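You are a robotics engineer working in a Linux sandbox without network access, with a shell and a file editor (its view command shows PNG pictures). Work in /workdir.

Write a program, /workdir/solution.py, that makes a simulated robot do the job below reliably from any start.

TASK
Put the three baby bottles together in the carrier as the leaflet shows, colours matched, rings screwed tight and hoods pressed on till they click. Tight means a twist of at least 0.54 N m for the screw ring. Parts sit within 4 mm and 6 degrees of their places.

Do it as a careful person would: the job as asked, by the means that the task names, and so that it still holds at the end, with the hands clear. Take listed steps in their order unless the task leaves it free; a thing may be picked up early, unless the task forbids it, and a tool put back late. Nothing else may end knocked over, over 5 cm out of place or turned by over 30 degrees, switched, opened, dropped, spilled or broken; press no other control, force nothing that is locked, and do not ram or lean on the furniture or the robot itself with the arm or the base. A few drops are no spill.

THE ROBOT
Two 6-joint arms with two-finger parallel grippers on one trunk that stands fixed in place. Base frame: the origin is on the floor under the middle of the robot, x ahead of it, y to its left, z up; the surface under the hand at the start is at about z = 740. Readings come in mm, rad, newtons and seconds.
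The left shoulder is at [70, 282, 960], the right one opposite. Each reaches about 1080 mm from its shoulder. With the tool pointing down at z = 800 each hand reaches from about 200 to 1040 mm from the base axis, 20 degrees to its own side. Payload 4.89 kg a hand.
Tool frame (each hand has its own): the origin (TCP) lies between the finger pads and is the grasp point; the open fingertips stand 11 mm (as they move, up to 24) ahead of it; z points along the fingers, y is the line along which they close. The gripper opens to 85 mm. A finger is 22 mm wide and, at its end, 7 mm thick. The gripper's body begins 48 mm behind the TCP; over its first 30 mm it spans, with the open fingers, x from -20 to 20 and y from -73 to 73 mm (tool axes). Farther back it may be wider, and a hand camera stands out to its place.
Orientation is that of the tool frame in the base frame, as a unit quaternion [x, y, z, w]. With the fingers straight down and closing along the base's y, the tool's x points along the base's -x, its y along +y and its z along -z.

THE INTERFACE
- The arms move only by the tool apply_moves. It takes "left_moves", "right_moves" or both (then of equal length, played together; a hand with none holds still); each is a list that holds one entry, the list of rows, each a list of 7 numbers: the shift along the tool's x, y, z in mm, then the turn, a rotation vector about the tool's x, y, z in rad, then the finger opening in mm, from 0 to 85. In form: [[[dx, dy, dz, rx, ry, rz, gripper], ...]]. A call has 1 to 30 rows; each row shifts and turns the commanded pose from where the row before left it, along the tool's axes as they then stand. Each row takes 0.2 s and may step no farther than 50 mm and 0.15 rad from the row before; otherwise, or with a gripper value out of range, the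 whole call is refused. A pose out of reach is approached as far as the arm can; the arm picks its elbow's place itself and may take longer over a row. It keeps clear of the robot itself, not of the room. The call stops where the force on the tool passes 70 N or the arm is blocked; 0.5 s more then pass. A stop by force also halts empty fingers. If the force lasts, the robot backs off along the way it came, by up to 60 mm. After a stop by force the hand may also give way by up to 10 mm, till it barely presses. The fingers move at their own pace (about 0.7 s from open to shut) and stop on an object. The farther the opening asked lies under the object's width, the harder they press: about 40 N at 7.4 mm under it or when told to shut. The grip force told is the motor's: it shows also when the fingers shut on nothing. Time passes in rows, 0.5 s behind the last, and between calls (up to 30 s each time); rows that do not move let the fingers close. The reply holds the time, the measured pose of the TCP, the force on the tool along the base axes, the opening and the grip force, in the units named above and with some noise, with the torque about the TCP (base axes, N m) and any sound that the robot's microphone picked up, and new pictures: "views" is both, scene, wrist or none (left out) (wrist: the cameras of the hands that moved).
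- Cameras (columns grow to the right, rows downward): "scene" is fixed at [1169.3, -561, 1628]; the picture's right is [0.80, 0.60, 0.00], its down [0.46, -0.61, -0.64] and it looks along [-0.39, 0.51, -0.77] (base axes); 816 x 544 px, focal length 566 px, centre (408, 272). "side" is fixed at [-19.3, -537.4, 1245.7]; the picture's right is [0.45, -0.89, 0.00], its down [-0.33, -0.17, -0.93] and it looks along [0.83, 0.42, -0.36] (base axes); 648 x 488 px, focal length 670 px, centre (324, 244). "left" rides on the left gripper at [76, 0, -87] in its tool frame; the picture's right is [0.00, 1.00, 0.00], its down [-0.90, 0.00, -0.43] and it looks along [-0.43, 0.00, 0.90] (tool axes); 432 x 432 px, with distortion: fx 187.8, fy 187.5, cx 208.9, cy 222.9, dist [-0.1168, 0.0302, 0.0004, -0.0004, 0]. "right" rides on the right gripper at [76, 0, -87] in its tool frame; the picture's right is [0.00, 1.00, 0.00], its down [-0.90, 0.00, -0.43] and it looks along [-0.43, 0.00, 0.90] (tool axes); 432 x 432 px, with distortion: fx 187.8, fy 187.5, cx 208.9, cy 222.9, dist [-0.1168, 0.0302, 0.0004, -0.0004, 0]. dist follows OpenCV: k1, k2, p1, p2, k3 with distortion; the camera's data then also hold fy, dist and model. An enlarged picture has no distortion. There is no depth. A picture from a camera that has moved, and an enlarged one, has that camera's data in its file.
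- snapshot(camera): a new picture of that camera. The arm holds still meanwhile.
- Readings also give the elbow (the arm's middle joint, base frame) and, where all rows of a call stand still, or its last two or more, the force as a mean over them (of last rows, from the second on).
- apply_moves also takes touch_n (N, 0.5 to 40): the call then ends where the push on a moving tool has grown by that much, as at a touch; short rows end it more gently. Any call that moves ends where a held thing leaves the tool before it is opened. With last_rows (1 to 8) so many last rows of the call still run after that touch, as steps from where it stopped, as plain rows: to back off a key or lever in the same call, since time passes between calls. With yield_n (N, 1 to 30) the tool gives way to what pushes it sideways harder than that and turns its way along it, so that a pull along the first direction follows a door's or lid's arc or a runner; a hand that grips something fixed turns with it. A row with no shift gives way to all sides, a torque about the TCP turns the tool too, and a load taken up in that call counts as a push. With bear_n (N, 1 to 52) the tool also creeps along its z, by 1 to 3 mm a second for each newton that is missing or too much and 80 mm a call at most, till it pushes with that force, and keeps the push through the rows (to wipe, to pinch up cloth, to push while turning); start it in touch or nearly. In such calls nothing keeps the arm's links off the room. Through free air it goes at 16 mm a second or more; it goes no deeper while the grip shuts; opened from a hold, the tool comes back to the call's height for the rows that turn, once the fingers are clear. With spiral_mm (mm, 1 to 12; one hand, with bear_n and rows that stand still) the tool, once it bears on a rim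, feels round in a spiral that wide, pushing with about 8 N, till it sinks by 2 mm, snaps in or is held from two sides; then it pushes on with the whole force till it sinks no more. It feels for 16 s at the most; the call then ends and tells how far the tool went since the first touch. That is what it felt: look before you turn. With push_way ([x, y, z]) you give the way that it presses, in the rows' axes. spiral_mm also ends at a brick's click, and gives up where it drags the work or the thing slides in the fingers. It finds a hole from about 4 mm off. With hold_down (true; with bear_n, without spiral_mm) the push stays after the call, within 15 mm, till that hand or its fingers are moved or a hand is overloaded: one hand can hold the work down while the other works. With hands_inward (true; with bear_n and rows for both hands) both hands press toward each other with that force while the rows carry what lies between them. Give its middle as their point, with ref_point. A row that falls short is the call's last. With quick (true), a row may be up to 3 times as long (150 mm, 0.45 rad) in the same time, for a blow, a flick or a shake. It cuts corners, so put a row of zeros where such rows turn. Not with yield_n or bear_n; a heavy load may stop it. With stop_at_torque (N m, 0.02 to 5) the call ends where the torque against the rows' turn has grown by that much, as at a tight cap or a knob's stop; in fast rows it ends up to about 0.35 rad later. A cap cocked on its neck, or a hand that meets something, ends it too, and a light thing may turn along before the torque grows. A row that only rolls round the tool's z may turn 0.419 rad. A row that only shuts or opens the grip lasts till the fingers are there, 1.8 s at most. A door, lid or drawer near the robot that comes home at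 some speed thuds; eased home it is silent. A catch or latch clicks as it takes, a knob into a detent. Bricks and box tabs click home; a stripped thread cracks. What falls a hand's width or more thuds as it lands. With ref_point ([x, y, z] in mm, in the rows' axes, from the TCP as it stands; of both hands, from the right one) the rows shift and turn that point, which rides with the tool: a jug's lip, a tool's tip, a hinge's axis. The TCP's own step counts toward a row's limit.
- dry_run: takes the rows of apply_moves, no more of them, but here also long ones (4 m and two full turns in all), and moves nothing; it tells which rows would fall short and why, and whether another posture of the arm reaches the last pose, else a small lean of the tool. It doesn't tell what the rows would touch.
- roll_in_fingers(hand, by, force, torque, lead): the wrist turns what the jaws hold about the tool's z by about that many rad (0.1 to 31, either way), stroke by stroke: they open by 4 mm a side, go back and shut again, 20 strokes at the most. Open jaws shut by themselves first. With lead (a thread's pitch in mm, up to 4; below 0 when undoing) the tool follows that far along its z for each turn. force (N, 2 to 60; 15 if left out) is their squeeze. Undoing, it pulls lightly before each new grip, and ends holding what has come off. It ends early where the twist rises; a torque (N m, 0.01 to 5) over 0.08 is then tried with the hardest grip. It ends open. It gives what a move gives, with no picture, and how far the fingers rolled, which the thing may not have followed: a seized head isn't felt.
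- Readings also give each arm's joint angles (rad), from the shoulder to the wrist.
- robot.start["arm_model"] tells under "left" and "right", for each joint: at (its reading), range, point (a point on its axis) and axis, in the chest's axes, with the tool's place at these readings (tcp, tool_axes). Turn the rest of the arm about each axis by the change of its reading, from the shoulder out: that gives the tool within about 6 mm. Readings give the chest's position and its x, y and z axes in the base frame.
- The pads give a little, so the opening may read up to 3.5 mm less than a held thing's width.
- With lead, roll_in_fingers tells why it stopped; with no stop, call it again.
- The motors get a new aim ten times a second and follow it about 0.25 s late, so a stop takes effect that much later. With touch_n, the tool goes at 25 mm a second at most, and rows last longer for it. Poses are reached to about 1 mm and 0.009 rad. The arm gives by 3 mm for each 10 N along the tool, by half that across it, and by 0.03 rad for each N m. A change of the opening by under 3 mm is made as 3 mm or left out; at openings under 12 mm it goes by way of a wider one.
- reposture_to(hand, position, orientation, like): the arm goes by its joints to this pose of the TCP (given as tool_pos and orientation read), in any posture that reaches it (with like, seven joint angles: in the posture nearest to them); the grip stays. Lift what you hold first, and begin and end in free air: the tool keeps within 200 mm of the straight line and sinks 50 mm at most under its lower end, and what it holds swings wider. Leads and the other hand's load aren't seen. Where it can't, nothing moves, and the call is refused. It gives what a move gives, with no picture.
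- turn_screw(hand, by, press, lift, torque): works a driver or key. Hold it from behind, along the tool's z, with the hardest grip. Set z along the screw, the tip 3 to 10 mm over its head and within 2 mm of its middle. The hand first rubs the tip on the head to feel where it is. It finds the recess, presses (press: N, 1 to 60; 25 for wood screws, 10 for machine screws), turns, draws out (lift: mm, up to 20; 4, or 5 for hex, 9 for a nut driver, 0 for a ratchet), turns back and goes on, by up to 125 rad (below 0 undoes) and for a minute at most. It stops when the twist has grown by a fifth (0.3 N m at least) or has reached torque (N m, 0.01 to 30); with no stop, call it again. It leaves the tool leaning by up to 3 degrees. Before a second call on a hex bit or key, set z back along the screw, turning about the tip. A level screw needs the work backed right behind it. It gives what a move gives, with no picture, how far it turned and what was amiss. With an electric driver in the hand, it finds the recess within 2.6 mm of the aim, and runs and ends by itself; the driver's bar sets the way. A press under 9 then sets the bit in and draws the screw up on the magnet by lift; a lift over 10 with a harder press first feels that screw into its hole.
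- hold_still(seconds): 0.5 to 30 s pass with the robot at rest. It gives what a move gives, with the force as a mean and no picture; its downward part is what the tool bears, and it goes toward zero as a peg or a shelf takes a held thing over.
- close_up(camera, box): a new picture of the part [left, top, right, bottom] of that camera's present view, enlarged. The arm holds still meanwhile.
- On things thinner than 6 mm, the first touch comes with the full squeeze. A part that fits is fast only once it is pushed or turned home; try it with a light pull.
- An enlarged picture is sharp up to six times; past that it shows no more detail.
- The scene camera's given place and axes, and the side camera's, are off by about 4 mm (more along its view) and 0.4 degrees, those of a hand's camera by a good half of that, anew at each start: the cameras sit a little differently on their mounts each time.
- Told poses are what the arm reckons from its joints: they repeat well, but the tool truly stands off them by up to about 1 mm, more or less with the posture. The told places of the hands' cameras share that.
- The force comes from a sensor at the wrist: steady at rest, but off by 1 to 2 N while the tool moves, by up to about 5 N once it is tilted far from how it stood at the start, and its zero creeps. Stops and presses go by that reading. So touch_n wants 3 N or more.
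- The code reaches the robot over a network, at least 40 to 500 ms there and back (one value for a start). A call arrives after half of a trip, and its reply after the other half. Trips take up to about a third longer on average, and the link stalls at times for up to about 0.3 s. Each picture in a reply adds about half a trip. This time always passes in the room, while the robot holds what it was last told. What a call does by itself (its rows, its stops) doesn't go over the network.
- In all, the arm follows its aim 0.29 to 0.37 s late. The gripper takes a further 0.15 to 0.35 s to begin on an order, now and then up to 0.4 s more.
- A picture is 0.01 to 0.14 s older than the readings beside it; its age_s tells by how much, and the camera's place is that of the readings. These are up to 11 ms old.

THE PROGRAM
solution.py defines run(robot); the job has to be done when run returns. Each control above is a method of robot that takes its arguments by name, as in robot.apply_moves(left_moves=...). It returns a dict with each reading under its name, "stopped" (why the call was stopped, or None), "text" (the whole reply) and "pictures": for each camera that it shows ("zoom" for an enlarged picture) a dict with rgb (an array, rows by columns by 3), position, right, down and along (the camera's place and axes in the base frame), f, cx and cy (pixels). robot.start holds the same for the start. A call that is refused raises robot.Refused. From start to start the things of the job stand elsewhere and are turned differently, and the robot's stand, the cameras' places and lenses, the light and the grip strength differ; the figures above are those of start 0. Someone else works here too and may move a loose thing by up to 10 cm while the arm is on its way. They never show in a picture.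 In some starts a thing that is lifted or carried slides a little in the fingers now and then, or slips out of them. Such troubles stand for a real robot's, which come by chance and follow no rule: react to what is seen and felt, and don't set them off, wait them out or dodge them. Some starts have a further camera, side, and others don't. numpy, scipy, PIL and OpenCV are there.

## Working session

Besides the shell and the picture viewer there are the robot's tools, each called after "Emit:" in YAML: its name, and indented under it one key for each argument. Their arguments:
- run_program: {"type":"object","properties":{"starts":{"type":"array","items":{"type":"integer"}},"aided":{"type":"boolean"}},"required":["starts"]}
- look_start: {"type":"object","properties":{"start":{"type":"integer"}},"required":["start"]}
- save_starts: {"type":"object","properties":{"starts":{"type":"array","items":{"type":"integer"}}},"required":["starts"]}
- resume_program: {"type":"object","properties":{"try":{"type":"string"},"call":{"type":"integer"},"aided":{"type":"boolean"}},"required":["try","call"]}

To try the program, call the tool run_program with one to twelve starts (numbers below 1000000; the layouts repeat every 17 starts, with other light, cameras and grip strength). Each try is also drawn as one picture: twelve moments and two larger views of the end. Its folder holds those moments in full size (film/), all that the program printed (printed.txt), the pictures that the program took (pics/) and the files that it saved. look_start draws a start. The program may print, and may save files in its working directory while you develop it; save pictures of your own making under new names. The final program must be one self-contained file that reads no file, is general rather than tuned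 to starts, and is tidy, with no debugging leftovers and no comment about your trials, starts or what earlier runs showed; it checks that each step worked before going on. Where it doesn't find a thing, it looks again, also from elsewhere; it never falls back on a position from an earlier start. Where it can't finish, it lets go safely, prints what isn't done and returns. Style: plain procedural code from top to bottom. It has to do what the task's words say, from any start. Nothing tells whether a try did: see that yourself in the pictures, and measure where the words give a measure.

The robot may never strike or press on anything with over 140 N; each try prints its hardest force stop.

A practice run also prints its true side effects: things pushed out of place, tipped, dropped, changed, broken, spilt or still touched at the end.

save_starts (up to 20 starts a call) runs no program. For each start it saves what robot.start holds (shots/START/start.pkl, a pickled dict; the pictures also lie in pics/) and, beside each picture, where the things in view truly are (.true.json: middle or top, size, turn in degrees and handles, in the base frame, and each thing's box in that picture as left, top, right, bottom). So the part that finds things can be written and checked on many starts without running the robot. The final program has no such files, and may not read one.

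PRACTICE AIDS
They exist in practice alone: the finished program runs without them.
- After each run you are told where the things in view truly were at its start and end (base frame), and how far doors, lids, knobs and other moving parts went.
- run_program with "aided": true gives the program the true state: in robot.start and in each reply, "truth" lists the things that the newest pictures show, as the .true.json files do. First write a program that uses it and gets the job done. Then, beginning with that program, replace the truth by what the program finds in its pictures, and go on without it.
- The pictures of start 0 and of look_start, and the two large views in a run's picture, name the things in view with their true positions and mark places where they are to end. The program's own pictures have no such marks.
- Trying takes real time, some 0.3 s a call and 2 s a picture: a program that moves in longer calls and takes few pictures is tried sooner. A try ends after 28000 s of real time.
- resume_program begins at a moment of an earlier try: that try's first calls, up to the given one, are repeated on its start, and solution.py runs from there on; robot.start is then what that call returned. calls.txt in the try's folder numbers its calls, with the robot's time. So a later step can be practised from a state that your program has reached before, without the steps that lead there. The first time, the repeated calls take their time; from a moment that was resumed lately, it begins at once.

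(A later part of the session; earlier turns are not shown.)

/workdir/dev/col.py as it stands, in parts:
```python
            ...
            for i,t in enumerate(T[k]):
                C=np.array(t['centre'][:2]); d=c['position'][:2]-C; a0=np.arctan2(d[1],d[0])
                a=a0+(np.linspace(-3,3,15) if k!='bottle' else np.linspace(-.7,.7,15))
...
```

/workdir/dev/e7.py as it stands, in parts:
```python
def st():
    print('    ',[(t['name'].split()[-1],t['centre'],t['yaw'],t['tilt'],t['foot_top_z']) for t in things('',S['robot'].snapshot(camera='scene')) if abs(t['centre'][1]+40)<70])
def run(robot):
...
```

```bash
mkdir -p /workdir/src; cd /workdir; cat > src/a_head.py <<'E'
"""Put three baby bottles together in their carrier.

The left hand sets in the bottles, vents and teats; the right hand screws on the rings, while the
left one holds the bottle, and presses on the hoods.  Everything is found with the hand cameras.
Lengths are in mm, forces in N, and headings and tilts in degrees.
"""
import cv2
import numpy as np
from scipy.optimize import least_squares
from scipy.spatial.transform import Rotation

TABLE_Z = 740.0
TABLE_RGB = np.array([0.73, 1.0, 0.84])
UP = np.array([0.0, 0.0, 1.0])
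COLOURS = ("pink", "yellow", "blue")

# Lowest hue, highest hue and least saturation of each colour, after white balance.
HUES = {
    "pink": (310, 358, 0.13),
    "latex": (18, 41, 0.28),
    "yellow": (41, 66, 0.30),
    "green": (95, 134, 0.33),
    "table": (134, 178, 0.16),
    "blue": (195, 235, 0.24),
}

# The coloured surface of each part as (height above its foot, radius).  Of the clear bottle only
# the band shows, of the vent only the head; the carrier's "radius" scales its rectangle.
PROFILES = {
    "bottle": [(58, 26), (69, 26)],
    "vent": [(66, 0), (66, 11), (71, 14), (75, 14), (75, 17.5), (78, 17.5), (78, 10), (88, 10), (88, 0)],
    "teat": [(0, 0), (0, 17.5), (3, 17.5), (3, 13.5), (13, 13.5), (20, 10.5), (26, 5), (32, 4.8),
             (34, 5.5), (39, 3.6), (39, 0)],
    "ring": [(0, 0), (0, 24.2), (13, 24.2), (13, 22), (20, 22), (21, 21), (21, 0)],
    "hood": [(0, 0), (0, 24.5), (20, 23.5), (36, 21), (46, 14.5), (46, 0)],
    "carrier": [(0, 0), (0, 1), (34, 1), (34, 0)],
}
CARRIER_HALF = np.array([135.0, 42.0])
WELL_PITCH = 90.0

state = {}
E
cat > src/b_see.py <<'E'


# ---------------------------------------------------------------- geometry

def unit(angle):
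    """The level unit vector at this heading."""
    return np.array([np.cos(np.radians(angle)), np.sin(np.radians(angle)), 0.0])


def turn_matrix(rotation_vector):
    return Rotation.from_rotvec(rotation_vector).as_matrix()


def hand_boxes(gap):
    """Corners of boxes that cover the gripper at this opening, in the tool frame."""
    tip, pad = np.interp(gap, [20, 35, 49, 70, 85], [24, 23.6, 21.4, 16.2, 11]), gap / 2
    finger = [((-11, 11), (pad, pad + 8), (tip - 14, tip)),
              ((-11, 11), (pad, pad + 13), (tip - 44, tip - 14)),
              ((-18, 18), (pad - 4, pad + 28), (tip - 66, tip - 44)),
              ((-20, 20), (0, 70), (-85, -48))]
    boxes = finger + [(x, (-y[1], -y[0]), z) for x, y, z in finger]
    boxes += [((-38, 38), (-38, 38), (-240, -85)), ((-53, -30), (-16, 16), (-121, -83)),
              ((65, 98), (-13, 13), (-114, -82))]
    return np.array([[(x, y, z) for x in xs for y in ys for z in zs] for xs, ys, zs in boxes], float)


def surface_mesh(kind):
    """A grid of points on the part's coloured surface: rows up the profile, columns round it."""
    profile = np.array(PROFILES[kind], float)
    rows = [profile[0]]
    for a, b in zip(profile, profile[1:]):
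        rows += list(np.linspace(a, b, int(abs(b[0] - a[0]) / 3.5) + 2)[1:])
    if kind == "carrier":
        corners = CARRIER_HALF * [[1, 1], [-1, 1], [-1, -1], [1, -1], [1, 1]]
        section = np.vstack([np.linspace(a, b, n, endpoint=False)
                             for a, b, n in zip(corners, corners[1:], (30, 14, 30, 14))])
    else:
        section = np.array([unit(a)[:2] for a in np.arange(0, 360, 7.5)])
    section = np.vstack([section, section[:1]])
    return np.array([np.c_[section * r, np.full(len(section), z)] for z, r in rows])


MESHES = {kind: surface_mesh(kind) for kind in PROFILES}


def placed(points, pose):
    """Points of a part in the base frame; a pose is the foot's place and a rotation vector."""
    return points @ turn_matrix(pose[3:]).T + pose[:3]


def upright(x, y, z, heading=0.0):
    return np.array([x, y, z, 0.0, 0.0, np.radians(heading)])


# ---------------------------------------------------------------- pictures

def project(view, points):
    """Pixels of points in the base frame."""
    seen = (points - view["position"]) @ view["axes"]
    x, y = np.moveaxis(seen[..., :2] / np.maximum(seen[..., 2:], 5.0), -1, 0)
    k1, k2, p1, p2, k3 = view["dist"]
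    r2 = np.minimum(x * x + y * y, 4.0)
    gain = 1 + r2 * (k1 + r2 * (k2 + r2 * k3))
    x, y = (x * gain + 2 * p1 * x * y + p2 * (r2 + 2 * x * x),
            y * gain + 2 * p2 * x * y + p1 * (r2 + 2 * y * y))
    return np.stack([x, y], -1) * view["focal"] + view["centre"]


def point_at_height(view, pixel, z):
    """Where the ray through a pixel meets the level z."""
    plain = (np.array(pixel, float) - view["centre"]) / view["focal"]
    plain = cv2.undistortPoints(plain.reshape(1, 1, 2), np.eye(3), view["dist"]).ravel()
    ray = view["axes"] @ np.append(plain, 1.0)
    return view["position"] + ray * (z - view["position"][2]) / min(ray[2], -1e-3)


def sample(image, pixels, outside=0.0):
    """Values of an image at pixels of any array shape."""
    flat = np.clip(pixels, -1e4, 1e4).reshape(-1, pixels.shape[-2], 2).astype(np.float32)
    values = cv2.remap(image.astype(np.float32), flat, None, cv2.INTER_LINEAR, borderValue=outside)
    return values.reshape(pixels.shape[:-1])


def fill_hull(mask, pixels):
    hull = cv2.convexHull(np.clip(pixels, -2e3, 2e3).reshape(-1, 2).astype(np.float32))
    cv2.fillConvexPoly(mask, np.round(hull * 8).astype(np.int32), 1, shift=3)


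def remounted(view, mount):
    """The view with its camera shifted and turned on the hand by the six numbers of mount."""
    tool = view["tool"][1]
    return dict(view, position=view["told"][0] + tool @ mount[:3],
                axes=turn_matrix(tool @ mount[3:]) @ view["told"][1])


def make_view(hand, picture, tool, gap):
    """A picture with its corrected camera, balanced colours and the part that the hand hides."""
    rgb = cv2.GaussianBlur(picture["rgb"].astype(np.float32) / 255, (0, 0), 0.6)
    if hand not in state["gains"]:
        hsv = cv2.cvtColor(rgb, cv2.COLOR_RGB2HSV)
        table = rgb[(abs(hsv[..., 0] - 150) < 25) & (hsv[..., 1] > 0.17) & (hsv[..., 2] > 0.12)]
        state["gains"][hand] = TABLE_RGB / np.median(table / table[:, 1:2], axis=0)
    view = {"hsv": cv2.cvtColor((rgb * state["gains"][hand]).astype(np.float32), cv2.COLOR_RGB2HSV),
            "told": (np.array(picture["position"], float),
                     np.array([picture["right"], picture["down"], picture["along"]], float).T),
            "focal": np.array([picture["f"], picture.get("fy", picture["f"])], float),
            "centre": np.array([picture["cx"], picture["cy"]], float),
            "dist": np.array(picture.get("dist", np.zeros(5)), float),
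            "tool": tool, "masks": {}}
    view = remounted(view, state["mount"][hand])
    view["hidden"] = np.zeros(rgb.shape[:2], np.uint8)
    for box in hand_boxes(gap)[:9]:
        box = box + 1.5 * np.sign(box - box.mean(axis=0))
        fill_hull(view["hidden"], project(view, box @ tool[1].T + tool[0]))
    return view


def colour_mask(view, colour):
    """How much each pixel has the colour, from 0 to 1."""
    if colour not in view["masks"]:
        hue, saturation, value = np.moveaxis(view["hsv"], -1, 0)
        if colour == "white":
            mask = (saturation < 0.13) & (value > 0.25)
        else:
            low, high, least = HUES[colour]
            mask = (hue >= low) & (hue < high) & (saturation > least) & (value > 0.07)
        view["masks"][colour] = cv2.GaussianBlur(mask.astype(np.float32), (0, 0), 0.8)
    return view["masks"][colour]


def outline(view, kind, pose):
    """The part's points on its outline in the picture, their outward normals, and its mask."""
    mesh = MESHES[kind]
    grid = project(view, placed(mesh, pose))
    quads = np.stack([grid[:-1, :-1], grid[:-1, 1:], grid[1:, 1:], grid[1:, :-1]], axis=2)
    a, b = quads[:, :, 2] - quads[:, :, 0], quads[:, :, 3] - quads[:, :, 1]
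    facing = a[..., 0] * b[..., 1] < a[..., 1] * b[..., 0]
    mask = np.zeros(view["hidden"].shape, np.uint8)
    for quad in np.round(np.clip(quads[facing], -2e3, 2e3) * 8).astype(np.int32):
        cv2.fillConvexPoly(mask, quad, 1, shift=3)
    stacked = np.pad(facing, ((1, 1), (0, 0)))
    corners = [mesh[:-1, :-1], mesh[:-1, 1:], mesh[1:, 1:], mesh[1:, :-1]]
    neighbours = [stacked[:-2], np.roll(facing, -1, 1), stacked[2:], np.roll(facing, 1, 1)]
    points, sides = [], []
    for k, neighbour in enumerate(neighbours):
        rim = facing & ~neighbour
        points.append((corners[k] + corners[(k + 1) % 4])[rim] / 2)
        sides.append((quads[:, :, (k + 1) % 4] - quads[:, :, k])[rim])
    points, sides = np.vstack(points), np.vstack(sides)
    length = np.linalg.norm(sides, axis=1)
    normals = sides[:, ::-1] * [-1, 1] / np.maximum(length, 1e-6)[:, None]
    if len(points) == 0:
        return points, normals, mask
    beyond = project(view, placed(points, pose)) + 2.0 * normals
    outer = (length > 0.2) & (sample(mask, beyond) < 0.5)
    return points[outer], normals[outer], mask


def find_edges(view, thing, pose, span):
    """For each outline point in sight, the nearest edge of the thing's colour within span mm."""
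    points, normals, mask = outline(view, thing["kind"], pose)
    if len(points) < 8:
        return None
    world = placed(points, pose)
    pixels = project(view, world)
    scale = ((world - view["position"]) @ view["axes"][:, 2]) / view["focal"][0]
    steps = np.linspace(-1, 1, 41) * np.clip(span / np.median(scale), 2.0, 80.0)
    lines = pixels[:, None] + steps[:, None] * normals[:, None]
    colour = sample(colour_mask(view, thing["colour"]), lines) - 0.5
    hidden = sample(view["hidden"], lines, outside=1.0) > 0.1
    falls = (colour[:, :-1] > 0) & (colour[:, 1:] <= 0) & ~hidden[:, :-1] & ~hidden[:, 1:]
    where = steps[:-1] + np.diff(steps) * colour[:, :-1] / np.maximum(-np.diff(colour), 1e-6)
    where = np.where(falls, where, np.inf)
    offset = np.take_along_axis(where, abs(where).argmin(axis=1)[:, None], 1)[:, 0]
    found = np.isfinite(offset)
    return {"points": points[found], "normals": normals[found], "scale": scale[found],
            "pixels": pixels[found] + offset[found, None] * normals[found],
            "in_sight": np.count_nonzero(~hidden[:, 20]), "all": len(points), "mask": mask}


def edge_misfit(view, edges, pose):
    """How far the outline lies from the edges that were found, in mm."""
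    apart = project(view, placed(edges["points"], pose)) - edges["pixels"]
    return np.sum(apart * edges["normals"], axis=1) * edges["scale"]


def softened(misfit, width):
    """Residuals for least squares in which a few far ones count little."""
    return np.sign(misfit) * np.sqrt(np.log1p((misfit / width) ** 2))


def fit_pose(view, thing, guess, doubt, spans=(12, 6, 3, 1.5)):
    """Fit the thing's outline to the picture; doubt tells how far each number of the pose may be off.

    Returns the pose and the share of the outline in sight that lies on an edge.
    """
    doubt = np.array(doubt, float)
    basis = np.diag(doubt)[:, doubt > 0]
    change = np.zeros(basis.shape[1])
    for span in spans:
        edges = find_edges(view, thing, guess + basis @ change, span)
        if edges is None or len(edges["points"]) < 8:
            return guess, 0.0
        change = least_squares(
            lambda c: np.append(softened(edge_misfit(view, edges, guess + basis @ c), span / 3), c),
            change, method="lm", xtol=1e-3, ftol=1e-3).x
    pose = guess + basis @ change
    close = abs(edge_misfit(view, edges, pose)) < np.maximum(0.9, 1.1 * edges["scale"])
    support = np.count_nonzero(close) / max(edges["in_sight"], 0.4 * edges["all"])
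    inside = (edges["mask"] > 0) & (view["hidden"] == 0)
    filled = colour_mask(view, thing["colour"])[inside].mean() if inside.any() else 0.0
    return pose, support * min(1.0, filled / 0.6)


def detect(view, kind, colour, foot_z):
    """All upright parts of a kind and colour in a picture, as (support, pose), best first."""
    thing = {"kind": kind, "colour": colour}
    heights = [z for z, _ in PROFILES[kind]]
    middle = foot_z + 0.55 * heights[0] + 0.45 * heights[-1]
    mask = (colour_mask(view, colour) > 0.5) & (view["hidden"] == 0)
    _, _, stats, centres = cv2.connectedComponentsWithStats(mask.astype(np.uint8))
    found = []
    for area, centre in zip(stats[1:, cv2.CC_STAT_AREA], centres[1:]):
        spot = point_at_height(view, centre, middle)
        sight = spot - view["position"]
        if not 100 < area * (sight @ view["axes"][:, 2] / view["focal"][0]) ** 2 < 9000:
            continue
        if kind == "bottle":
            spot = spot + 19 * sight / np.linalg.norm(sight[:2])
        found.append(fit_pose(view, thing, upright(spot[0], spot[1], foot_z), (30, 30, 0, 0, 0, 0))[::-1])
    return sorted(found, key=lambda item: -item[0])


def ground_map(view, mask, z, outside=0.0):
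    """A mask of the picture laid onto the table's grid at height z."""
    points = np.dstack([GRID, np.full(GRID.shape[:2], z)])
    values = sample(np.where(view["hidden"] > 0, outside, mask), project(view, points), outside)
    return np.where((points - view["position"]) @ view["axes"][:, 2] > 50, values, outside)


def in_carrier_frame(points, pose):
    return (points[..., :2] - pose[:2]) @ turn_matrix(pose[3:])[:2, :2]


def detect_carrier(view):
    """The carrier in a picture, as (support, pose): a white oblong with table round it."""
    white = ground_map(view, colour_mask(view, "white") - 0.5, TABLE_Z + 30).astype(np.float32)
    patch = np.dstack(np.mgrid[-45:46, -45:46]) * CELL
    best = []
    for heading in range(-175, 0, 5):
        excess = np.max(abs(in_carrier_frame(patch, upright(0, 0, 0, heading))) - CARRIER_HALF, axis=-1)
        inside, around = excess < 0, (excess > 8) & (excess < 24)
        score = cv2.filter2D(white, -1, (inside / inside.sum() - around / around.sum()).astype(np.float32))
        best.append((score.max(), upright(*GRID.reshape(-1, 2)[score.argmax()], TABLE_Z, heading)))
    guess = max(best, key=lambda item: item[0])[1]
    return fit_pose(view, {"kind": "carrier", "colour": "white"}, guess, (30, 30, 0, 0, 0, 0.3),
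                    (20, 12, 6, 3, 2))[::-1]
E
cat >> src/a_head.py <<'E'
CELL = 4.0
GRID = np.dstack(np.mgrid[560:1200:CELL, -680:560:CELL])
E
cat > dev/t1.py <<'E'
import pickle,cv2,numpy as np,sys,time
exec(open('src/a_head.py').read()+open('src/b_see.py').read())
np.set_printoptions(precision=1,suppress=True,linewidth=200)
state.update(gains={},mount={'left':np.zeros(6),'right':np.zeros(6)})
def draw(view,rgb,kind,pose,k=1):
    im=cv2.resize(rgb[:,:,::-1],None,fx=k,fy=k) if rgb.shape[0]==432 else rgb
    p,n,m=outline(view,kind,pose)
    for u,v in project(view,placed(p,pose)): cv2.circle(im,(int(((u+.5)*k-.5)*8),int(((v+.5)*k-.5)*8)),6,(0,0,255),-1,cv2.LINE_AA,3)
    return im
if __name__=='__main__':
    state['gains']['left']=np.ones(3)
    ims=[]
    for f,kind,col,z in(('teat','teat','latex',740),('bottle','bottle','yellow',740),('tube','vent','green',751),('ring','ring','yellow',740),('hood','hood','pink',740)):
        c=pickle.load(open(f'runs/003_start0/{f}.pkl','rb'))
        v=make_view('left',c,(np.array([0,0,5000.]),np.eye(3)),85); v['hidden'][:]=0
        t=time.time(); r=detect(v,kind,col,z); print(f,time.time()-t,[(round(a,2),b[:3]) for a,b in r])
        p,s=fit_pose(v,dict(kind=kind,colour=col),r[0][1],(30,30,5,0,0,0)); print('   free z',p[:3],s)
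        ims.append(draw(v,c['rgb'].copy(),kind,p))
    ims.append(ims[0]*0)
    cv2.imwrite('dev/a.png',np.vstack([np.hstack(ims[:3]),np.hstack(ims[3:])]))
E
python3 dev/t1.py
```

```text
teat 0.013297796249389648 [(np.float64(0.69), array([669.,  99., 740.]))]
   free z [677.8  96.9 735.2] 0.8709677419354839
bottle 0.010916948318481445 [(np.float64(0.56), array([831.4, 139.8, 740. ]))]
   free z [834.1 139.8 742.2] 0.5576923076923077
tube 0.009889841079711914 [(np.float64(0.78), array([1031.1,  171. ,  751. ]))]
   free z [1038.8  172.9  747.8] 0.9875
ring 0.010348796844482422 [(np.float64(0.95), array([ 716.7, -264.1,  740. ]))]
   free z [ 715.4 -264.1  741. ] 0.984375
hood 0.011423110961914062 [(np.float64(0.86), array([ 797.1, -290.5,  740. ]))]
   free z [ 799.  -290.9  739.1] 0.8421052631578947
```

View /workdir/dev/a.png

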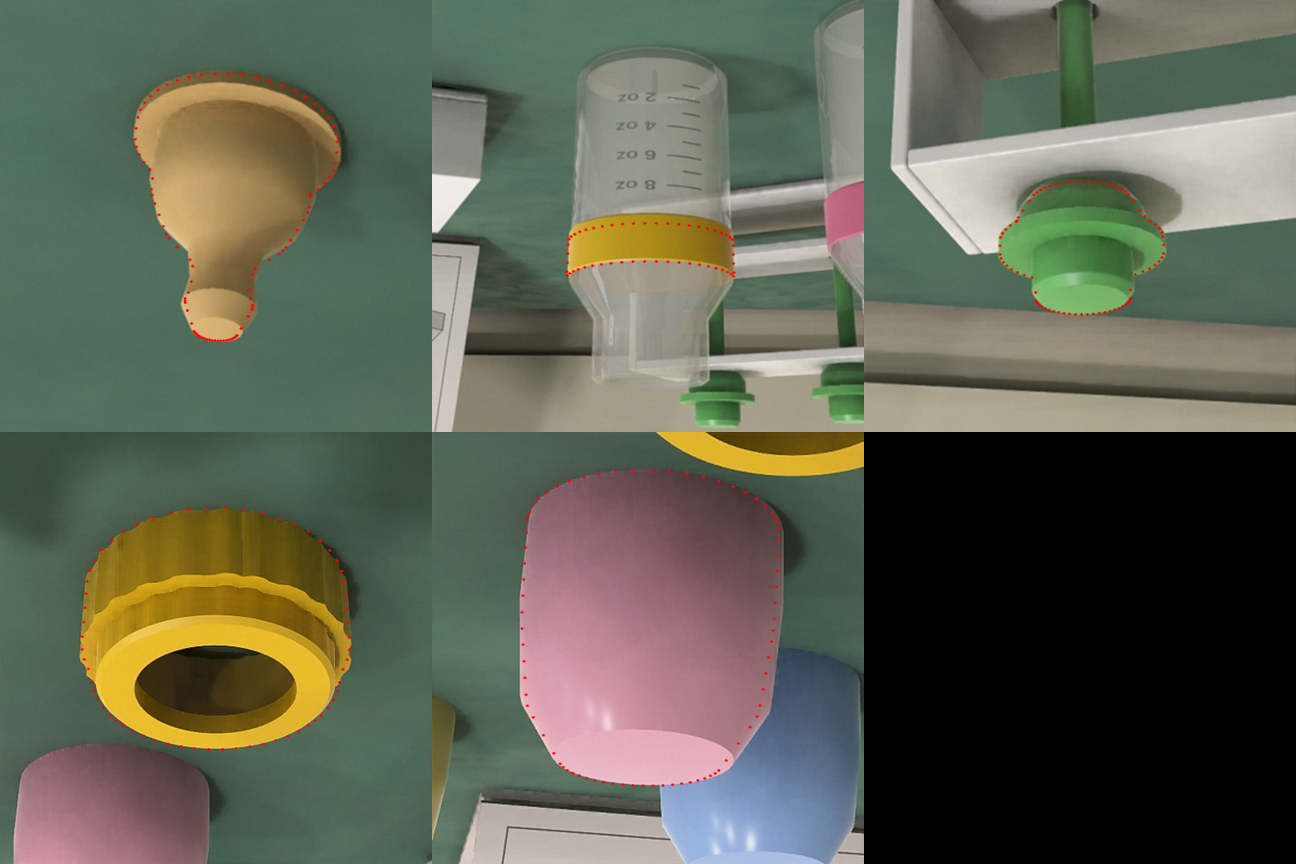

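```bash
cd /workdir; cat > src/c_move.py <<'E'


# ---------------------------------------------------------------- moving

def call(name, **arguments):
    state["reply"] = getattr(state["robot"], name)(**arguments)
    return state["reply"]


def reading(hand, name):
    return state["reply"][hand + "_" + name]


def tool_pose(hand):
    return np.array(reading(hand, "tool_pos"), float), Rotation.from_quat(reading(hand, "orientation")).as_matrix()


def orientation(heading, tilt=0.0):
    """Fingers down and closing across the heading, then swung forward by the tilt."""
    return Rotation.from_euler("ZY", [heading, -tilt], degrees=True).as_matrix() @ np.diag([-1.0, 1.0, -1.0])


def play(hand, poses, **options):
    """Step the hand through poses, one row each, from the first one on.  Returns why it stopped, or None."""
    rows = [[*(a.T @ (q - p)), *Rotation.from_matrix(a.T @ b).as_rotvec(), state["opening"][hand]]
            for (p, a), (q, b) in zip(poses, poses[1:])]
    for first in range(0, len(rows), 30):
        moves = {hand + "_moves": [np.array(rows[first:first + 30], float).tolist()]}
        stopped = call("apply_moves", **moves, **options)["stopped"]
        if stopped:
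            return stopped
    return None


def travel(hand, *goals, pace=1.0, **options):
    """Go through (position, orientation) goals in straight, eased legs."""
    poses = [tool_pose(hand)]
    for position, axes in goals:
        origin, first = poses[-1]
        turn = Rotation.from_matrix(first.T @ axes).as_rotvec()
        count = int(max(np.linalg.norm(position - origin) / 30, np.linalg.norm(turn) / 0.09) / pace) + 2
        for share in (1 - np.cos(np.linspace(0, np.pi, count + 1)[1:])) / 2:
            poses.append((origin + share * (position - origin), first @ turn_matrix(share * turn)))
    return play(hand, poses + poses[-1:], **options)


def set_fingers(hand, opening):
    state["opening"][hand] = opening
    play(hand, [tool_pose(hand)] * 4)
    return reading(hand, "finger_gap")


def wide_view(hand):
    picture = call("snapshot", camera=hand)["pictures"][hand]
    tool = tool_pose(hand)
    view = make_view(hand, picture, tool, reading(hand, "finger_gap"))
    state["wide"][hand] = view
    return view


def close_view(hand, middle, radius):
    """An enlarged picture of the ball round middle, or None where the camera does not face it."""
    wide, tool = state["wide"][hand], tool_pose(hand)
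    carried = tool[1] @ wide["tool"][1].T
    now = dict(wide, position=tool[0] + carried @ (wide["position"] - wide["tool"][0]), axes=carried @ wide["axes"])
    pixels = project(now, middle + radius * np.vstack([now["axes"].T, -now["axes"].T]))
    centre, half = pixels.mean(axis=0), np.ptp(pixels, axis=0).max() / 2
    size = np.array(wide["hidden"].shape[::-1])
    if np.any(centre < 0) or np.any(centre > size):
        return None
    box = np.clip([centre - half, centre + half], 0, size).astype(int).ravel().tolist()
    picture = call("close_up", camera=hand, box=box)["pictures"]["zoom"]
    return make_view(hand, picture, tool, reading(hand, "finger_gap"))
E
cat > dev/e9.py <<'E'
import pickle
def run(robot):
    state.update(robot=robot,reply=robot.start,gains={},mount={'left':np.zeros(6),'right':np.zeros(6)},opening={'left':85,'right':85},wide={})
    D=[]; last={}
    mv=make_view
    def mk(hand,picture,tool,gap):
        last.update(hand=hand,picture=picture,tool=tool,gap=gap); return mv(hand,picture,tool,gap)
    globals()['make_view']=mk
    for h,poses in(('left',[(760,220,930,0,0),(760,220,930,-65,0),(760,220,930,65,0),(690,300,900,-30,25),(700,100,900,30,25),(900,230,930,0,30)]),
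                   ('right',[(790,-340,900,0,0),(790,-340,900,-65,0),(790,-340,900,65,0),(690,-330,850,0,25),(720,-450,850,40,20),(780,-100,900,0,10)])):
        for x,y,z,hd,t in poses:
            s=travel(h,(np.array([x,y,z],float),orientation(hd,t)))
            p,R=tool_pose(h); print(h,s,np.round(p-[x,y,z],1),np.round(Rotation.from_matrix(orientation(hd,t).T@R).as_rotvec(),4))
            wide_view(h); T=state['reply']['truth']; D.append(dict(last,what=None,truth=T))
            for th in T:
                k=th['name'].split()[-1]
                if k=='carrier' or np.linalg.norm(np.array(th['centre'][:2])-p[:2])>260: continue
                c=np.array(th['centre'],float)+[0,0,{'bottle':13,'tube':33}.get(k,0)]
                if close_view(h,c,45) is not None: D.append(dict(last,what=th))
        travel(h,(np.array([660,330 if h=='left' else -380,1000.]),orientation(0)))
    pickle.dump(D,open('data.pkl','wb')); print(len(D),state['reply']['clock'])
E
cat src/a_head.py src/b_see.py src/c_move.py dev/e9.py > solution.py
```

```text
(no output)
```

Emit:
run_program:
  starts: [1,5,8,14]
  aided: true

```text
start 1: the program crashed; ended at 3 s after 2 calls; force stops 0; side effects: none; picture: runs/013_start1/film.png
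truly, at the start (base frame, mm): bottle carrier middle [830.0, -72.0, 757.0], turned -105.0 degrees; vented bottle middle [820.0, 219.0, 790.0], turned -90.0 degrees; vent tube middle [970.0, 302.0, 795.0], turned -63.0 degrees; latex teat middle [702.0, 281.0, 759.0], turned -97.0 degrees; vented bottle middle [842.0, 133.0, 790.0], turned -101.0 degrees; vent tube middle [1000.0, 244.0, 795.0], turned -63.0 degrees; latex teat middle [740.0, 203.0, 759.0], turned -82.0 degrees; vented bottle middle [833.0, 327.0, 790.0], turned -96.0 degrees; vent tube middle [1029.0, 186.0, 795.0], turned -63.0 degrees; latex teat middle [671.0, 23.0, 759.0], turned -122.0 degrees; screw ring middle [723.0, -453.0, 750.0], turned -112.0 degrees; bottle hood middle [838.0, -370.0, 763.0], turned -95.0 degrees; screw ring middle [714.0, -266.0, 750.0], turned -102.0 degrees; bottle hood middle [841.0, -485.0, 763.0], turned -81.0 degrees; screw ring middle [743.0, -355.0, 750.0], turned -104.0 degrees; bottle hood middle [906.0, -263.0, 763.0], turned -110.0 degrees
truly, at the end (base frame, mm): bottle carrier middle [830.0, -72.0, 757.0], turned -105.0 degrees; vented bottle middle [820.0, 219.0, 790.0], turned -90.0 degrees; vent tube middle [970.0, 302.0, 795.0], turned -63.0 degrees; latex teat middle [702.0, 281.0, 759.0], turned -97.0 degrees; vented bottle middle [842.0, 133.0, 790.0], turned -101.0 degrees; vent tube middle [1000.0, 244.0, 795.0], turned -63.0 degrees; latex teat middle [740.0, 203.0, 759.0], turned -82.0 degrees; vented bottle middle [833.0, 327.0, 790.0], turned -96.0 degrees; vent tube middle [1029.0, 186.0, 795.0], turned -63.0 degrees; latex teat middle [671.0, 23.0, 759.0], turned -122.0 degrees; screw ring middle [723.0, -453.0, 750.0], turned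 -112.0 degrees; bottle hood middle [838.0, -370.0, 763.0], turned -95.0 degrees; screw ring middle [714.0, -266.0, 750.0], turned -102.0 degrees; bottle hood middle [841.0, -485.0, 763.0], turned -81.0 degrees; screw ring middle [743.0, -355.0, 750.0], turned -104.0 degrees; bottle hood middle [906.0, -263.0, 763.0], turned -110.0 degrees
left None [ 0.   0.4 -0.2] [0. 0. 0.]
Traceback (most recent call last):
  File "solution.py", line 387, in run
    wide_view(h); T=state['reply']['truth']; D.append(dict(last,what=None,truth=T))
    ~~~~~~~~~^^^
  File "solution.py", line 355, in wide_view
    tool = tool_pose(hand)
  File "solution.py", line 315, in tool_pose
    return np.array(reading(hand, "tool_pos"), float), Rotation.from_quat(reading(hand, "orientation")).as_matrix()
                    ~~~~~~~^^^^^^^^^^^^^^^^^^
  File "solution.py", line 311, in reading
    return state["reply"][hand + "_" + name]
           ~~~~~~~~~~~~~~^^^^^^^^^^^^^^^^^^^
KeyError: 'left_tool_pos'

start 5: the program crashed; ended at 3 s after 2 calls; force stops 0; side effects: none; picture: runs/013_start5/film.png
truly, at the start (base frame, mm): bottle carrier middle [831.0, -87.0, 757.0], turned -102.0 degrees; vented bottle middle [861.0, 238.0, 790.0], turned -85.0 degrees; vent tube middle [985.0, 237.0, 795.0], turned -79.0 degrees; latex teat middle [677.0, 317.0, 759.0], turned -77.0 degrees; vented bottle middle [808.0, 149.0, 790.0], turned -96.0 degrees; vent tube middle [998.0, 174.0, 795.0], turned -79.0 degrees; latex teat middle [688.0, 240.0, 759.0], turned -77.0 degrees; vented bottle middle [846.0, 325.0, 790.0], turned -83.0 degrees; vent tube middle [1011.0, 110.0, 795.0], turned -79.0 degrees; latex teat middle [720.0, 100.0, 759.0], turned -58.0 degrees;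 screw ring middle [809.0, -442.0, 750.0], turned -81.0 degrees; bottle hood middle [820.0, -360.0, 763.0], turned -104.0 degrees; screw ring middle [678.0, -259.0, 750.0], turned -100.0 degrees; bottle hood middle [902.0, -424.0, 763.0], turned -78.0 degrees; screw ring middle [806.0, -281.0, 750.0], turned -87.0 degrees; bottle hood middle [877.0, -287.0, 763.0], turned -87.0 degrees
truly, at the end (base frame, mm): bottle carrier middle [831.0, -87.0, 757.0], turned -102.0 degrees; vented bottle middle [861.0, 238.0, 790.0], turned -85.0 degrees; vent tube middle [985.0, 237.0, 795.0], turned -79.0 degrees; latex teat middle [677.0, 317.0, 759.0], turned -77.0 degrees; vented bottle middle [808.0, 149.0, 790.0], turned -96.0 degrees; vent tube middle [998.0, 174.0, 795.0], turned -79.0 degrees; latex teat middle [688.0, 240.0, 759.0], turned -77.0 degrees; vented bottle middle [846.0, 325.0, 790.0], turned -83.0 degrees; vent tube middle [1011.0, 110.0, 795.0], turned -79.0 degrees; latex teat middle [720.0, 100.0, 759.0], turned -58.0 degrees; screw ring middle [809.0, -442.0, 750.0], turned -81.0 degrees; bottle hood middle [820.0, -360.0, 763.0], turned -104.0 degrees; screw ring middle [678.0, -259.0, 750.0], turned -100.0 degrees; bottle hood middle [902.0, -424.0, 763.0], turned -78.0 degrees; screw ring middle [806.0, -281.0, 750.0], turned -87.0 degrees; bottle hood middle [877.0, -287.0, 763.0], turned -87.0 degrees
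left None [ 0.2 -0.1  0.3] [0. 0. 0.]
Traceback (most recent call last):
  File "solution.py", line 387, in run
    wide_view(h); T=state['reply']['truth']; D.append(dict(last,what=None,truth=T))
    ~~~~~~~~~^^^
  File "solution.py", line 355, in wide_view
    tool = tool_pose(hand)
  File "solution.py", line 315, in tool_pose
    return np.array(reading(hand, "tool_pos"), float), Rotation.from_quat(reading(hand, "orientation")).as_matrix()
                    ~~~~~~~^^^^^^^^^^^^^^^^^^
  File "solution.py", line 311, in reading
    return state["reply"][hand + "_" + name]
           ~~~~~~~~~~~~~~^^^^^^^^^^^^^^^^^^^
KeyError: 'left_tool_pos'

start 8: the program crashed; ended at 3 s after 2 calls; force stops 0; side effects: none; picture: runs/013_start8/film.png
truly, at the start (base frame, mm): bottle carrier middle [867.0, -40.0, 757.0], turned -92.0 degrees; vented bottle middle [858.0, 222.0, 790.0], turned -103.0 degrees; vent tube middle [956.0, 308.0, 795.0], turned -94.0 degrees; latex teat middle [692.0, 301.0, 759.0], turned -126.0 degrees; vented bottle middle [699.0, 59.0, 790.0], turned -87.0 degrees; vent tube middle [952.0, 243.0, 795.0], turned -94.0 degrees; latex teat middle [715.0, 212.0, 759.0], turned -56.0 degrees; vented bottle middle [788.0, 353.0, 790.0], turned -84.0 degrees; vent tube middle [948.0, 178.0, 795.0], turned -94.0 degrees; latex teat middle [776.0, 167.0, 759.0], turned -84.0 degrees; screw ring middle [676.0, -400.0, 750.0], turned -69.0 degrees; bottle hood middle [891.0, -363.0, 763.0], turned -101.0 degrees; screw ring middle [712.0, -251.0, 750.0], turned -103.0 degrees; bottle hood middle [798.0, -397.0, 763.0], turned -84.0 degrees; screw ring middle [783.0, -262.0, 750.0], turned -93.0 degrees; bottle hood middle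 [894.0, -239.0, 763.0], turned -93.0 degrees
truly, at the end (base frame, mm): bottle carrier middle [867.0, -40.0, 757.0], turned -92.0 degrees; vented bottle middle [858.0, 222.0, 790.0], turned -103.0 degrees; vent tube middle [956.0, 308.0, 795.0], turned -94.0 degrees; latex teat middle [692.0, 301.0, 759.0], turned -126.0 degrees; vented bottle middle [699.0, 59.0, 790.0], turned -87.0 degrees; vent tube middle [952.0, 243.0, 795.0], turned -94.0 degrees; latex teat middle [715.0, 212.0, 759.0], turned -56.0 degrees; vented bottle middle [788.0, 353.0, 790.0], turned -84.0 degrees; vent tube middle [948.0, 178.0, 795.0], turned -94.0 degrees; latex teat middle [776.0, 167.0, 759.0], turned -84.0 degrees; screw ring middle [676.0, -400.0, 750.0], turned -69.0 degrees; bottle hood middle [891.0, -363.0, 763.0], turned -101.0 degrees; screw ring middle [712.0, -251.0, 750.0], turned -103.0 degrees; bottle hood middle [798.0, -397.0, 763.0], turned -84.0 degrees; screw ring middle [783.0, -262.0, 750.0], turned -93.0 degrees; bottle hood middle [894.0, -239.0, 763.0], turned -93.0 degrees
left None [ 0.   0.3 -0.2] [ 0.     0.002 -0.002]
Traceback (most recent call last):
  File "solution.py", line 387, in run
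    wide_view(h); T=state['reply']['truth']; D.append(dict(last,what=None,truth=T))
    ~~~~~~~~~^^^
  File "solution.py", line 355, in wide_view
    tool = tool_pose(hand)
  File "solution.py", line 315, in tool_pose
    return np.array(reading(hand, "tool_pos"), float), Rotation.from_quat(reading(hand, "orientation")).as_matrix()
                    ~~~~~~~^^^^^^^^^^^^^^^^^^
  File "solution.py", line 311, in reading
    return state["reply"][hand + "_" + name]
           ~~~~~~~~~~~~~~^^^^^^^^^^^^^^^^^^^
KeyError: 'left_tool_pos'

start 14: the program crashed; ended at 4 s after 2 calls; force stops 0; side effects: none; picture: runs/013_start14/film.png
truly, at the start (base frame, mm): bottle carrier middle [819.0, -40.0, 757.0], turned -93.0 degrees; vented bottle middle [836.0, 216.0, 790.0], turned -78.0 degrees; vent tube middle [941.0, 225.0, 795.0], turned -82.0 degrees; latex teat middle [752.0, 280.0, 759.0], turned -122.0 degrees; vented bottle middle [806.0, 140.0, 790.0], turned -94.0 degrees; vent tube middle [949.0, 161.0, 795.0], turned -82.0 degrees; latex teat middle [698.0, 207.0, 759.0], turned -69.0 degrees; vented bottle middle [838.0, 335.0, 790.0], turned -63.0 degrees; vent tube middle [958.0, 96.0, 795.0], turned -82.0 degrees; latex teat middle [709.0, 125.0, 759.0], turned -60.0 degrees; screw ring middle [725.0, -460.0, 750.0], turned -112.0 degrees; bottle hood middle [780.0, -279.0, 763.0], turned -124.0 degrees; screw ring middle [685.0, -162.0, 750.0], turned -77.0 degrees; bottle hood middle [865.0, -441.0, 763.0], turned -73.0 degrees; screw ring middle [663.0, -332.0, 750.0], turned -86.0 degrees; bottle hood middle [923.0, -186.0, 763.0], turned -103.0 degrees
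truly, at the end (base frame, mm): bottle carrier middle [819.0, -40.0, 757.0], turned -93.0 degrees; vented bottle middle [836.0, 216.0, 790.0], turned -78.0 degrees; vent tube middle [941.0, 225.0, 795.0], turned -82.0 degrees; latex teat middle [752.0, 280.0, 759.0], turned -122.0 degrees; vented bottle middle [806.0, 140.0, 790.0], turned -94.0 degrees; vent tube middle [949.0, 161.0, 795.0], turned -82.0 degrees; latex teat middle [698.0, 207.0, 759.0], turned -69.0 degrees; vented bottle middle [838.0, 335.0, 790.0], turned -63.0 degrees; vent tube middle [958.0, 96.0, 795.0], turned -82.0 degrees; latex teat middle [709.0, 125.0, 759.0], turned -60.0 degrees; screw ring middle [725.0, -460.0, 750.0], turned -112.0 degrees; bottle hood middle [780.0, -279.0, 763.0], turned -124.0 degrees; screw ring middle [685.0, -162.0, 750.0], turned -77.0 degrees; bottle hood middle [865.0, -441.0, 763.0], turned -73.0 degrees; screw ring middle [663.0, -332.0, 750.0], turned -86.0 degrees; bottle hood middle [923.0, -186.0, 763.0], turned -103.0 degrees
left None [ 0.1 -0.2  0.4] [0.    0.002 0.002]
Traceback (most recent call last):
  File "solution.py", line 387, in run
    wide_view(h); T=state['reply']['truth']; D.append(dict(last,what=None,truth=T))
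    ~~~~~~~~~^^^
  File "solution.py", line 355, in wide_view
    tool = tool_pose(hand)
  File "solution.py", line 315, in tool_pose
    return np.array(reading(hand, "tool_pos"), float), Rotation.from_quat(reading(hand, "orientation")).as_matrix()
                    ~~~~~~~^^^^^^^^^^^^^^^^^^
  File "solution.py", line 311, in reading
    return state["reply"][hand + "_" + name]
           ~~~~~~~~~~~~~~^^^^^^^^^^^^^^^^^^^
KeyError: 'left_tool_pos'
```

```bash
cd /workdir; python3 - <<'E'
s=open('src/c_move.py').read()
s=s.replace('''    state["reply"] = getattr(state["robot"], name)(**arguments)
''','''    """Use a control of the robot and keep the newest value of every reading."""
    state["reply"] = {**state["reply"], **getattr(state["robot"], name)(**arguments)}
''')
open('src/c_move.py','w').write(s)
E
cat src/a_head.py src/b_see.py src/c_move.py dev/e9.py > solution.py
```

```text
(no output)
```

Emit:
run_program:
  starts: [1,14]
  aided: true

```text
start 1: the program ran to its end; ended at 66 s after 99 calls; force stops 0; side effects: none; picture: runs/014_start1/film.png
truly, at the start (base frame, mm): bottle carrier middle [830.0, -72.0, 757.0], turned -105.0 degrees; vented bottle middle [820.0, 219.0, 790.0], turned -90.0 degrees; vent tube middle [970.0, 302.0, 795.0], turned -63.0 degrees; latex teat middle [702.0, 281.0, 759.0], turned -97.0 degrees; vented bottle middle [842.0, 133.0, 790.0], turned -101.0 degrees; vent tube middle [1000.0, 244.0, 795.0], turned -63.0 degrees; latex teat middle [740.0, 203.0, 759.0], turned -82.0 degrees; vented bottle middle [833.0, 327.0, 790.0], turned -96.0 degrees; vent tube middle [1029.0, 186.0, 795.0], turned -63.0 degrees; latex teat middle [671.0, 23.0, 759.0], turned -122.0 degrees; screw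 ring middle [723.0, -453.0, 750.0], turned -112.0 degrees; bottle hood middle [838.0, -370.0, 763.0], turned -95.0 degrees; screw ring middle [714.0, -266.0, 750.0], turned -102.0 degrees; bottle hood middle [841.0, -485.0, 763.0], turned -81.0 degrees; screw ring middle [743.0, -355.0, 750.0], turned -104.0 degrees; bottle hood middle [906.0, -263.0, 763.0], turned -110.0 degrees
truly, at the end (base frame, mm): bottle carrier middle [830.0, -72.0, 757.0], turned -105.0 degrees; vented bottle middle [820.0, 219.0, 790.0], turned -90.0 degrees; vent tube middle [970.0, 302.0, 795.0], turned -63.0 degrees; latex teat middle [702.0, 281.0, 759.0], turned -97.0 degrees; vented bottle middle [842.0, 133.0, 790.0], turned -101.0 degrees; vent tube middle [1000.0, 244.0, 795.0], turned -63.0 degrees; latex teat middle [740.0, 203.0, 759.0], turned -82.0 degrees; vented bottle middle [833.0, 327.0, 790.0], turned -96.0 degrees; vent tube middle [1029.0, 186.0, 795.0], turned -63.0 degrees; latex teat middle [671.0, 23.0, 759.0], turned -122.0 degrees; screw ring middle [723.0, -453.0, 750.0], turned -112.0 degrees; bottle hood middle [838.0, -370.0, 763.0], turned -95.0 degrees; screw ring middle [714.0, -266.0, 750.0], turned -102.0 degrees; bottle hood middle [841.0, -485.0, 763.0], turned -81.0 degrees; screw ring middle [743.0, -355.0, 750.0], turned -104.0 degrees; bottle hood middle [906.0, -263.0, 763.0], turned -110.0 degrees
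left None [ 0.   0.4 -0.2] [0. 0. 0.]
left None [0.  0.3 0.1] [ 0.0017 -0.0011  0.0044]
left None [0.  0.2 0.6] [ 0.      0.     -0.0016]
left None [ 0.  -0.4 -0.3] [-0.0012  0.0002 -0.0056]
left None [-1.   0.  -0.6] [-0.0002  0.0019  0.0014]
left None [ 0.7 -0.1  0.8] [-0.0005 -0.0047 -0.0019]
right None [ 0.4  0.1 -0.2] [0. 0. 0.]
right None [0.4 0.1 0. ] [ 0.0028  0.0006 -0.0001]
right None [0.3 0.1 0.4] [-0.0017 -0.0011  0.0001]
right None [-0.4  0.  -0.5] [ 0.0004 -0.0012  0.002 ]
right None [0.4 0.2 0.2] [ 0.0035  0.0037 -0.0012]
right None [-1.2 -0.6  0.9] [-0.0018 -0.0017  0.0022]
85 65.6

start 14: the program ran to its end; ended at 98 s after 101 calls; force stops 0; side effects: none; picture: runs/014_start14/film.png
truly, at the start (base frame, mm): bottle carrier middle [819.0, -40.0, 757.0], turned -93.0 degrees; vented bottle middle [836.0, 216.0, 790.0], turned -78.0 degrees; vent tube middle [941.0, 225.0, 795.0], turned -82.0 degrees; latex teat middle [752.0, 280.0, 759.0], turned -122.0 degrees; vented bottle middle [806.0, 140.0, 790.0], turned -94.0 degrees; vent tube middle [949.0, 161.0, 795.0], turned -82.0 degrees; latex teat middle [698.0, 207.0, 759.0], turned -69.0 degrees; vented bottle middle [838.0, 335.0, 790.0], turned -63.0 degrees; vent tube middle [958.0, 96.0, 795.0], turned -82.0 degrees; latex teat middle [709.0, 125.0, 759.0], turned -60.0 degrees; screw ring middle [725.0, -460.0, 750.0], turned -112.0 degrees; bottle hood middle [780.0, -279.0, 763.0], turned -124.0 degrees; screw ring middle [685.0, -162.0, 750.0], turned -77.0 degrees; bottle hood middle [865.0, -441.0, 763.0], turned -73.0 degrees; screw ring middle [663.0, -332.0, 750.0], turned -86.0 degrees; bottle hood middle [923.0, -186.0, 763.0], turned -103.0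 degrees
truly, at the end (base frame, mm): bottle carrier middle [819.0, -40.0, 757.0], turned -93.0 degrees; vented bottle middle [836.0, 216.0, 790.0], turned -78.0 degrees; vent tube middle [941.0, 225.0, 795.0], turned -82.0 degrees; latex teat middle [752.0, 280.0, 759.0], turned -122.0 degrees; vented bottle middle [806.0, 140.0, 790.0], turned -94.0 degrees; vent tube middle [949.0, 161.0, 795.0], turned -82.0 degrees; latex teat middle [698.0, 207.0, 759.0], turned -69.0 degrees; vented bottle middle [838.0, 335.0, 790.0], turned -63.0 degrees; vent tube middle [958.0, 96.0, 795.0], turned -82.0 degrees; latex teat middle [709.0, 125.0, 759.0], turned -60.0 degrees; screw ring middle [725.0, -460.0, 750.0], turned -112.0 degrees; bottle hood middle [780.0, -279.0, 763.0], turned -124.0 degrees; screw ring middle [685.0, -162.0, 750.0], turned -77.0 degrees; bottle hood middle [865.0, -441.0, 763.0], turned -73.0 degrees; screw ring middle [663.0, -332.0, 750.0], turned -86.0 degrees; bottle hood middle [923.0, -186.0, 763.0], turned -103.0 degrees
left None [-0.2 -0.5  0.2] [0.    0.002 0.   ]
left None [0.6 0.2 0.4] [-0.0045  0.0005 -0.0001]
left None [0.3 0.4 0.4] [ 0.      0.     -0.0033]
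left None [ 0.6  0.1 -0.2] [ 0.0026 -0.003  -0.0039]
left None [-1.4  0.2 -0.6] [ 0.0045 -0.0014  0.0088]
left None [ 0.1  0.5 -0.2] [0.     0.0036 0.    ]
right None [-0.1 -0.1  0.2] [0. 0. 0.]
right None [-0.1 -0.1  0.2] [ 0.0017 -0.0011  0.0016]
right None [0.3 0.2 0. ] [-0.0017 -0.0011  0.0001]
right None [ 0.3 -0.3  0.1] [-0.0004  0.0007 -0.002 ]
right None [ 0.  -0.2  0.2] [ 0.0038 -0.0006  0.0032]
right None [-2.2  0.5 -0.2] [-0.0025 -0.0037 -0.0058]
87 97.7
```

```bash
cd /workdir; cat > dev/t2.py <<'E'
import pickle,cv2,numpy as np,sys,time
sys.path.insert(0,'dev')
exec(open('dev/t1.py').read().split("if __name__")[0])
np.set_printoptions(precision=2,suppress=True,linewidth=200)
PROFILES['bottle']=[(56,26),(70,26)]
PROFILES['teat']=[(0,0),(0,17.5),(3,17.5),(3,13.5),(11,13.5),(17,11.5),(23,5.5),(31,4.8),(34,6),(39,3.8),(39,0)]
PROFILES['hood']=[(0,0),(0,24.5),(20,24),(36,21.5),(46,14.5),(46,0)]
obs=[];objs={}
for s in (1,14):
    D=pickle.load(open(f'runs/014_start{s}/data.pkl','rb')); state['gains']={}
    allT={}
    for d in D:
        for t in d.get('truth') or []: allT[tuple(t['centre'])]=t
    for d in D:
        v=make_view(d['hand'],d['picture'],d['tool'],d['gap'])
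        t=d['what']
        if t is None: continue
        k=t['name'].split()[-1].replace('tube','vent'); z=t['foot_top_z'][0]
        cols={'vent':['green'],'teat':['latex']}.get(k,COLOURS)
        for kk in PROFILES: MESHES[kk]=surface_mesh(kk)
        r=[(fit_pose(v,dict(kind=k,colour=c),upright(*t['centre'][:2],z),(10,10,2,0,0,0)),c) for c in cols]
        (p,sup),c=max(r,key=lambda a:a[0][1])
        if sup<0.5: print('low',s,k,c,round(sup,2)); continue
        key=(s,d['hand'],k,tuple(t['centre'])); objs.setdefault(key,len(objs))
        obs.append(dict(v=v,cam=(s==14)*2+(d['hand']=='right'),th=dict(kind=k,colour=c),o=objs[key],z=z,p=p,rgb=d['picture']['rgb']))
kinds=['bottle','vent','teat','ring','hood']
P0={k:np.array(PROFILES[k],float) for k in kinds}
xy0=np.array([k[3][:2] for k in objs])
def unpack(x):
    m=x[:24].reshape(4,6)*[2.5,2.5,2.5,.004,.004,.004]; i=24; pr={}
    for k in kinds:
        n=P0[k].size; d=x[i:i+n].reshape(-1,2)*1.5; i+=n
        if k!='bottle':
            d[0,1]=d[-1,1]=0; d[0,0]=d[1,0]; d[-1,0]=d[-2,0]
            if k!='vent': d[:2,0]=0
        pr[k]=P0[k]+d
    return m,pr,xy0+x[i:].reshape(-1,2)*0.7
x=np.zeros(24+sum(p.size for p in P0.values())+xy0.size)
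for it in range(4):
    m,pr,xy=unpack(x)
    for k in kinds: PROFILES[k]=pr[k]; MESHES[k]=surface_mesh(k)
    for o in obs:
        v=remounted(o['v'],m[o['cam']]); k=o['th']['kind']
        p,_=fit_pose(v,o['th'],upright(*xy[o['o']],o['z']),(10,10,2,0,0,0))
        e=find_edges(v,o['th'],p,1.5); o['e']=e
        q=np.c_[e['points'][:,2],np.hypot(*e['points'][:,:2].T)]; a=pr[k][:-1]; b=pr[k][1:]
        f=np.clip(((q[:,None]-a)*(b-a)).sum(-1)/((b-a)**2).sum(-1),0,1); dist=np.linalg.norm(a+f[...,None]*(b-a)-q[:,None],axis=-1); i=dist.argmin(1)
        o['i']=i;o['f']=f[np.arange(len(i)),i][:,None];o['u']=e['points'][:,:2]/q[:,1:]
    def res(x,ret=False):
        m,pr,xy=unpack(x); R=[]
        for o in obs:
            P=pr[o['th']['kind']]; zr=P[o['i']]*(1-o['f'])+P[o['i']+1]*o['f']
            R.append(edge_misfit(remounted(o['v'],m[o['cam']]),dict(o['e'],points=np.c_[o['u']*zr[:,1:],zr[:,0]]),upright(*xy[o['o']],o['z'])))
        if ret: return R
        return np.concatenate([softened(np.concatenate(R),[3,1,.6,.6][it])*.7,x])
    x=least_squares(res,x,method='lm',max_nfev=900).x
    print(it,np.median(abs(np.concatenate(res(x,True)))))
m,pr,xy=unpack(x); print(m*[1,1,1,57,57,57])
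for k in kinds: print(k,[tuple(np.round(p,1).tolist()) for p in pr[k]],np.median(abs(np.concatenate([r for r,o in zip(res(x,True),obs) if o['th']['kind']==k]))))
print('xy-truth',np.std(xy-xy0,axis=0),np.mean(xy-xy0,axis=0))
ims=[]
for k in kinds:
    oo=[o for o in obs if o['th']['kind']==k]
    for o in (oo[1],oo[len(oo)//2-2],oo[-3]):
        ims.append(cv2.resize(draw(remounted(o['v'],m[o['cam']]),cv2.resize(o['rgb'],(432,432)) if 0 else np.pad(o['rgb'],((0,432-o['rgb'].shape[0]),(0,432-o['rgb'].shape[1]),(0,0))),k,upright(*xy[o['o']],o['z'])),(320,320)))
cv2.imwrite('dev/a.png',np.vstack([np.hstack(ims[i::3]) for i in range(3)]))
E
time python3 dev/t2.py
```

```text
low 1 vent green 0.0
low 1 vent green 0.0
low 1 teat latex 0.0
low 1 vent green 0.0
low 1 teat latex 0.41
low 14 vent green 0.43
low 14 vent green 0.0
low 14 vent green 0.47
low 14 teat latex 0.48
low 14 vent green 0.0
low 14 hood pink 0.0
0 0.20861650553198016
1 0.14963051381239714
2 0.1391174098642515
3 0.13779830877204557
[[-0.85  0.31 -0.64  0.03  0.14  0.08]
 [ 1.58 -0.5  -2.76 -0.26  0.07  0.01]
 [ 1.47  0.09 -4.81 -0.18 -0.15 -0.09]
 [-3.01 -0.8   1.59 -0.12 -0.27  0.02]]
bottle [(55.7, 26.5), (69.5, 26.1)] 0.12659702641163265
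vent [(67.2, 0.0), (67.2, 12.3), (70.0, 14.4), (75.0, 14.0), (73.4, 16.7), (77.5, 17.4), (78.2, 11.2), (87.2, 9.5), (87.2, 0.0)] 0.10817352320373266
teat [(0.0, 0.0), (0.0, 16.7), (1.3, 17.3), (3.0, 13.2), (10.8, 12.6), (15.7, 9.4), (22.8, 4.8), (30.9, 4.2), (32.7, 5.5), (36.9, 3.8), (36.9, 0.0)] 0.11654439084788462
ring [(0.0, 0.0), (0.0, 24.7), (13.3, 24.8), (13.0, 21.8), (18.5, 22.3), (20.6, 21.0), (20.6, 0.0)] 0.16930386320061647
hood [(0.0, 0.0), (0.0, 24.2), (19.3, 24.0), (34.4, 22.4), (44.9, 16.2), (44.9, 0.0)] 0.15703556435458232
xy-truth [0.51 0.47] [-0.02 -0.38]
real	1m14.769s
user	1m13.651s
sys	0m1.077s
```

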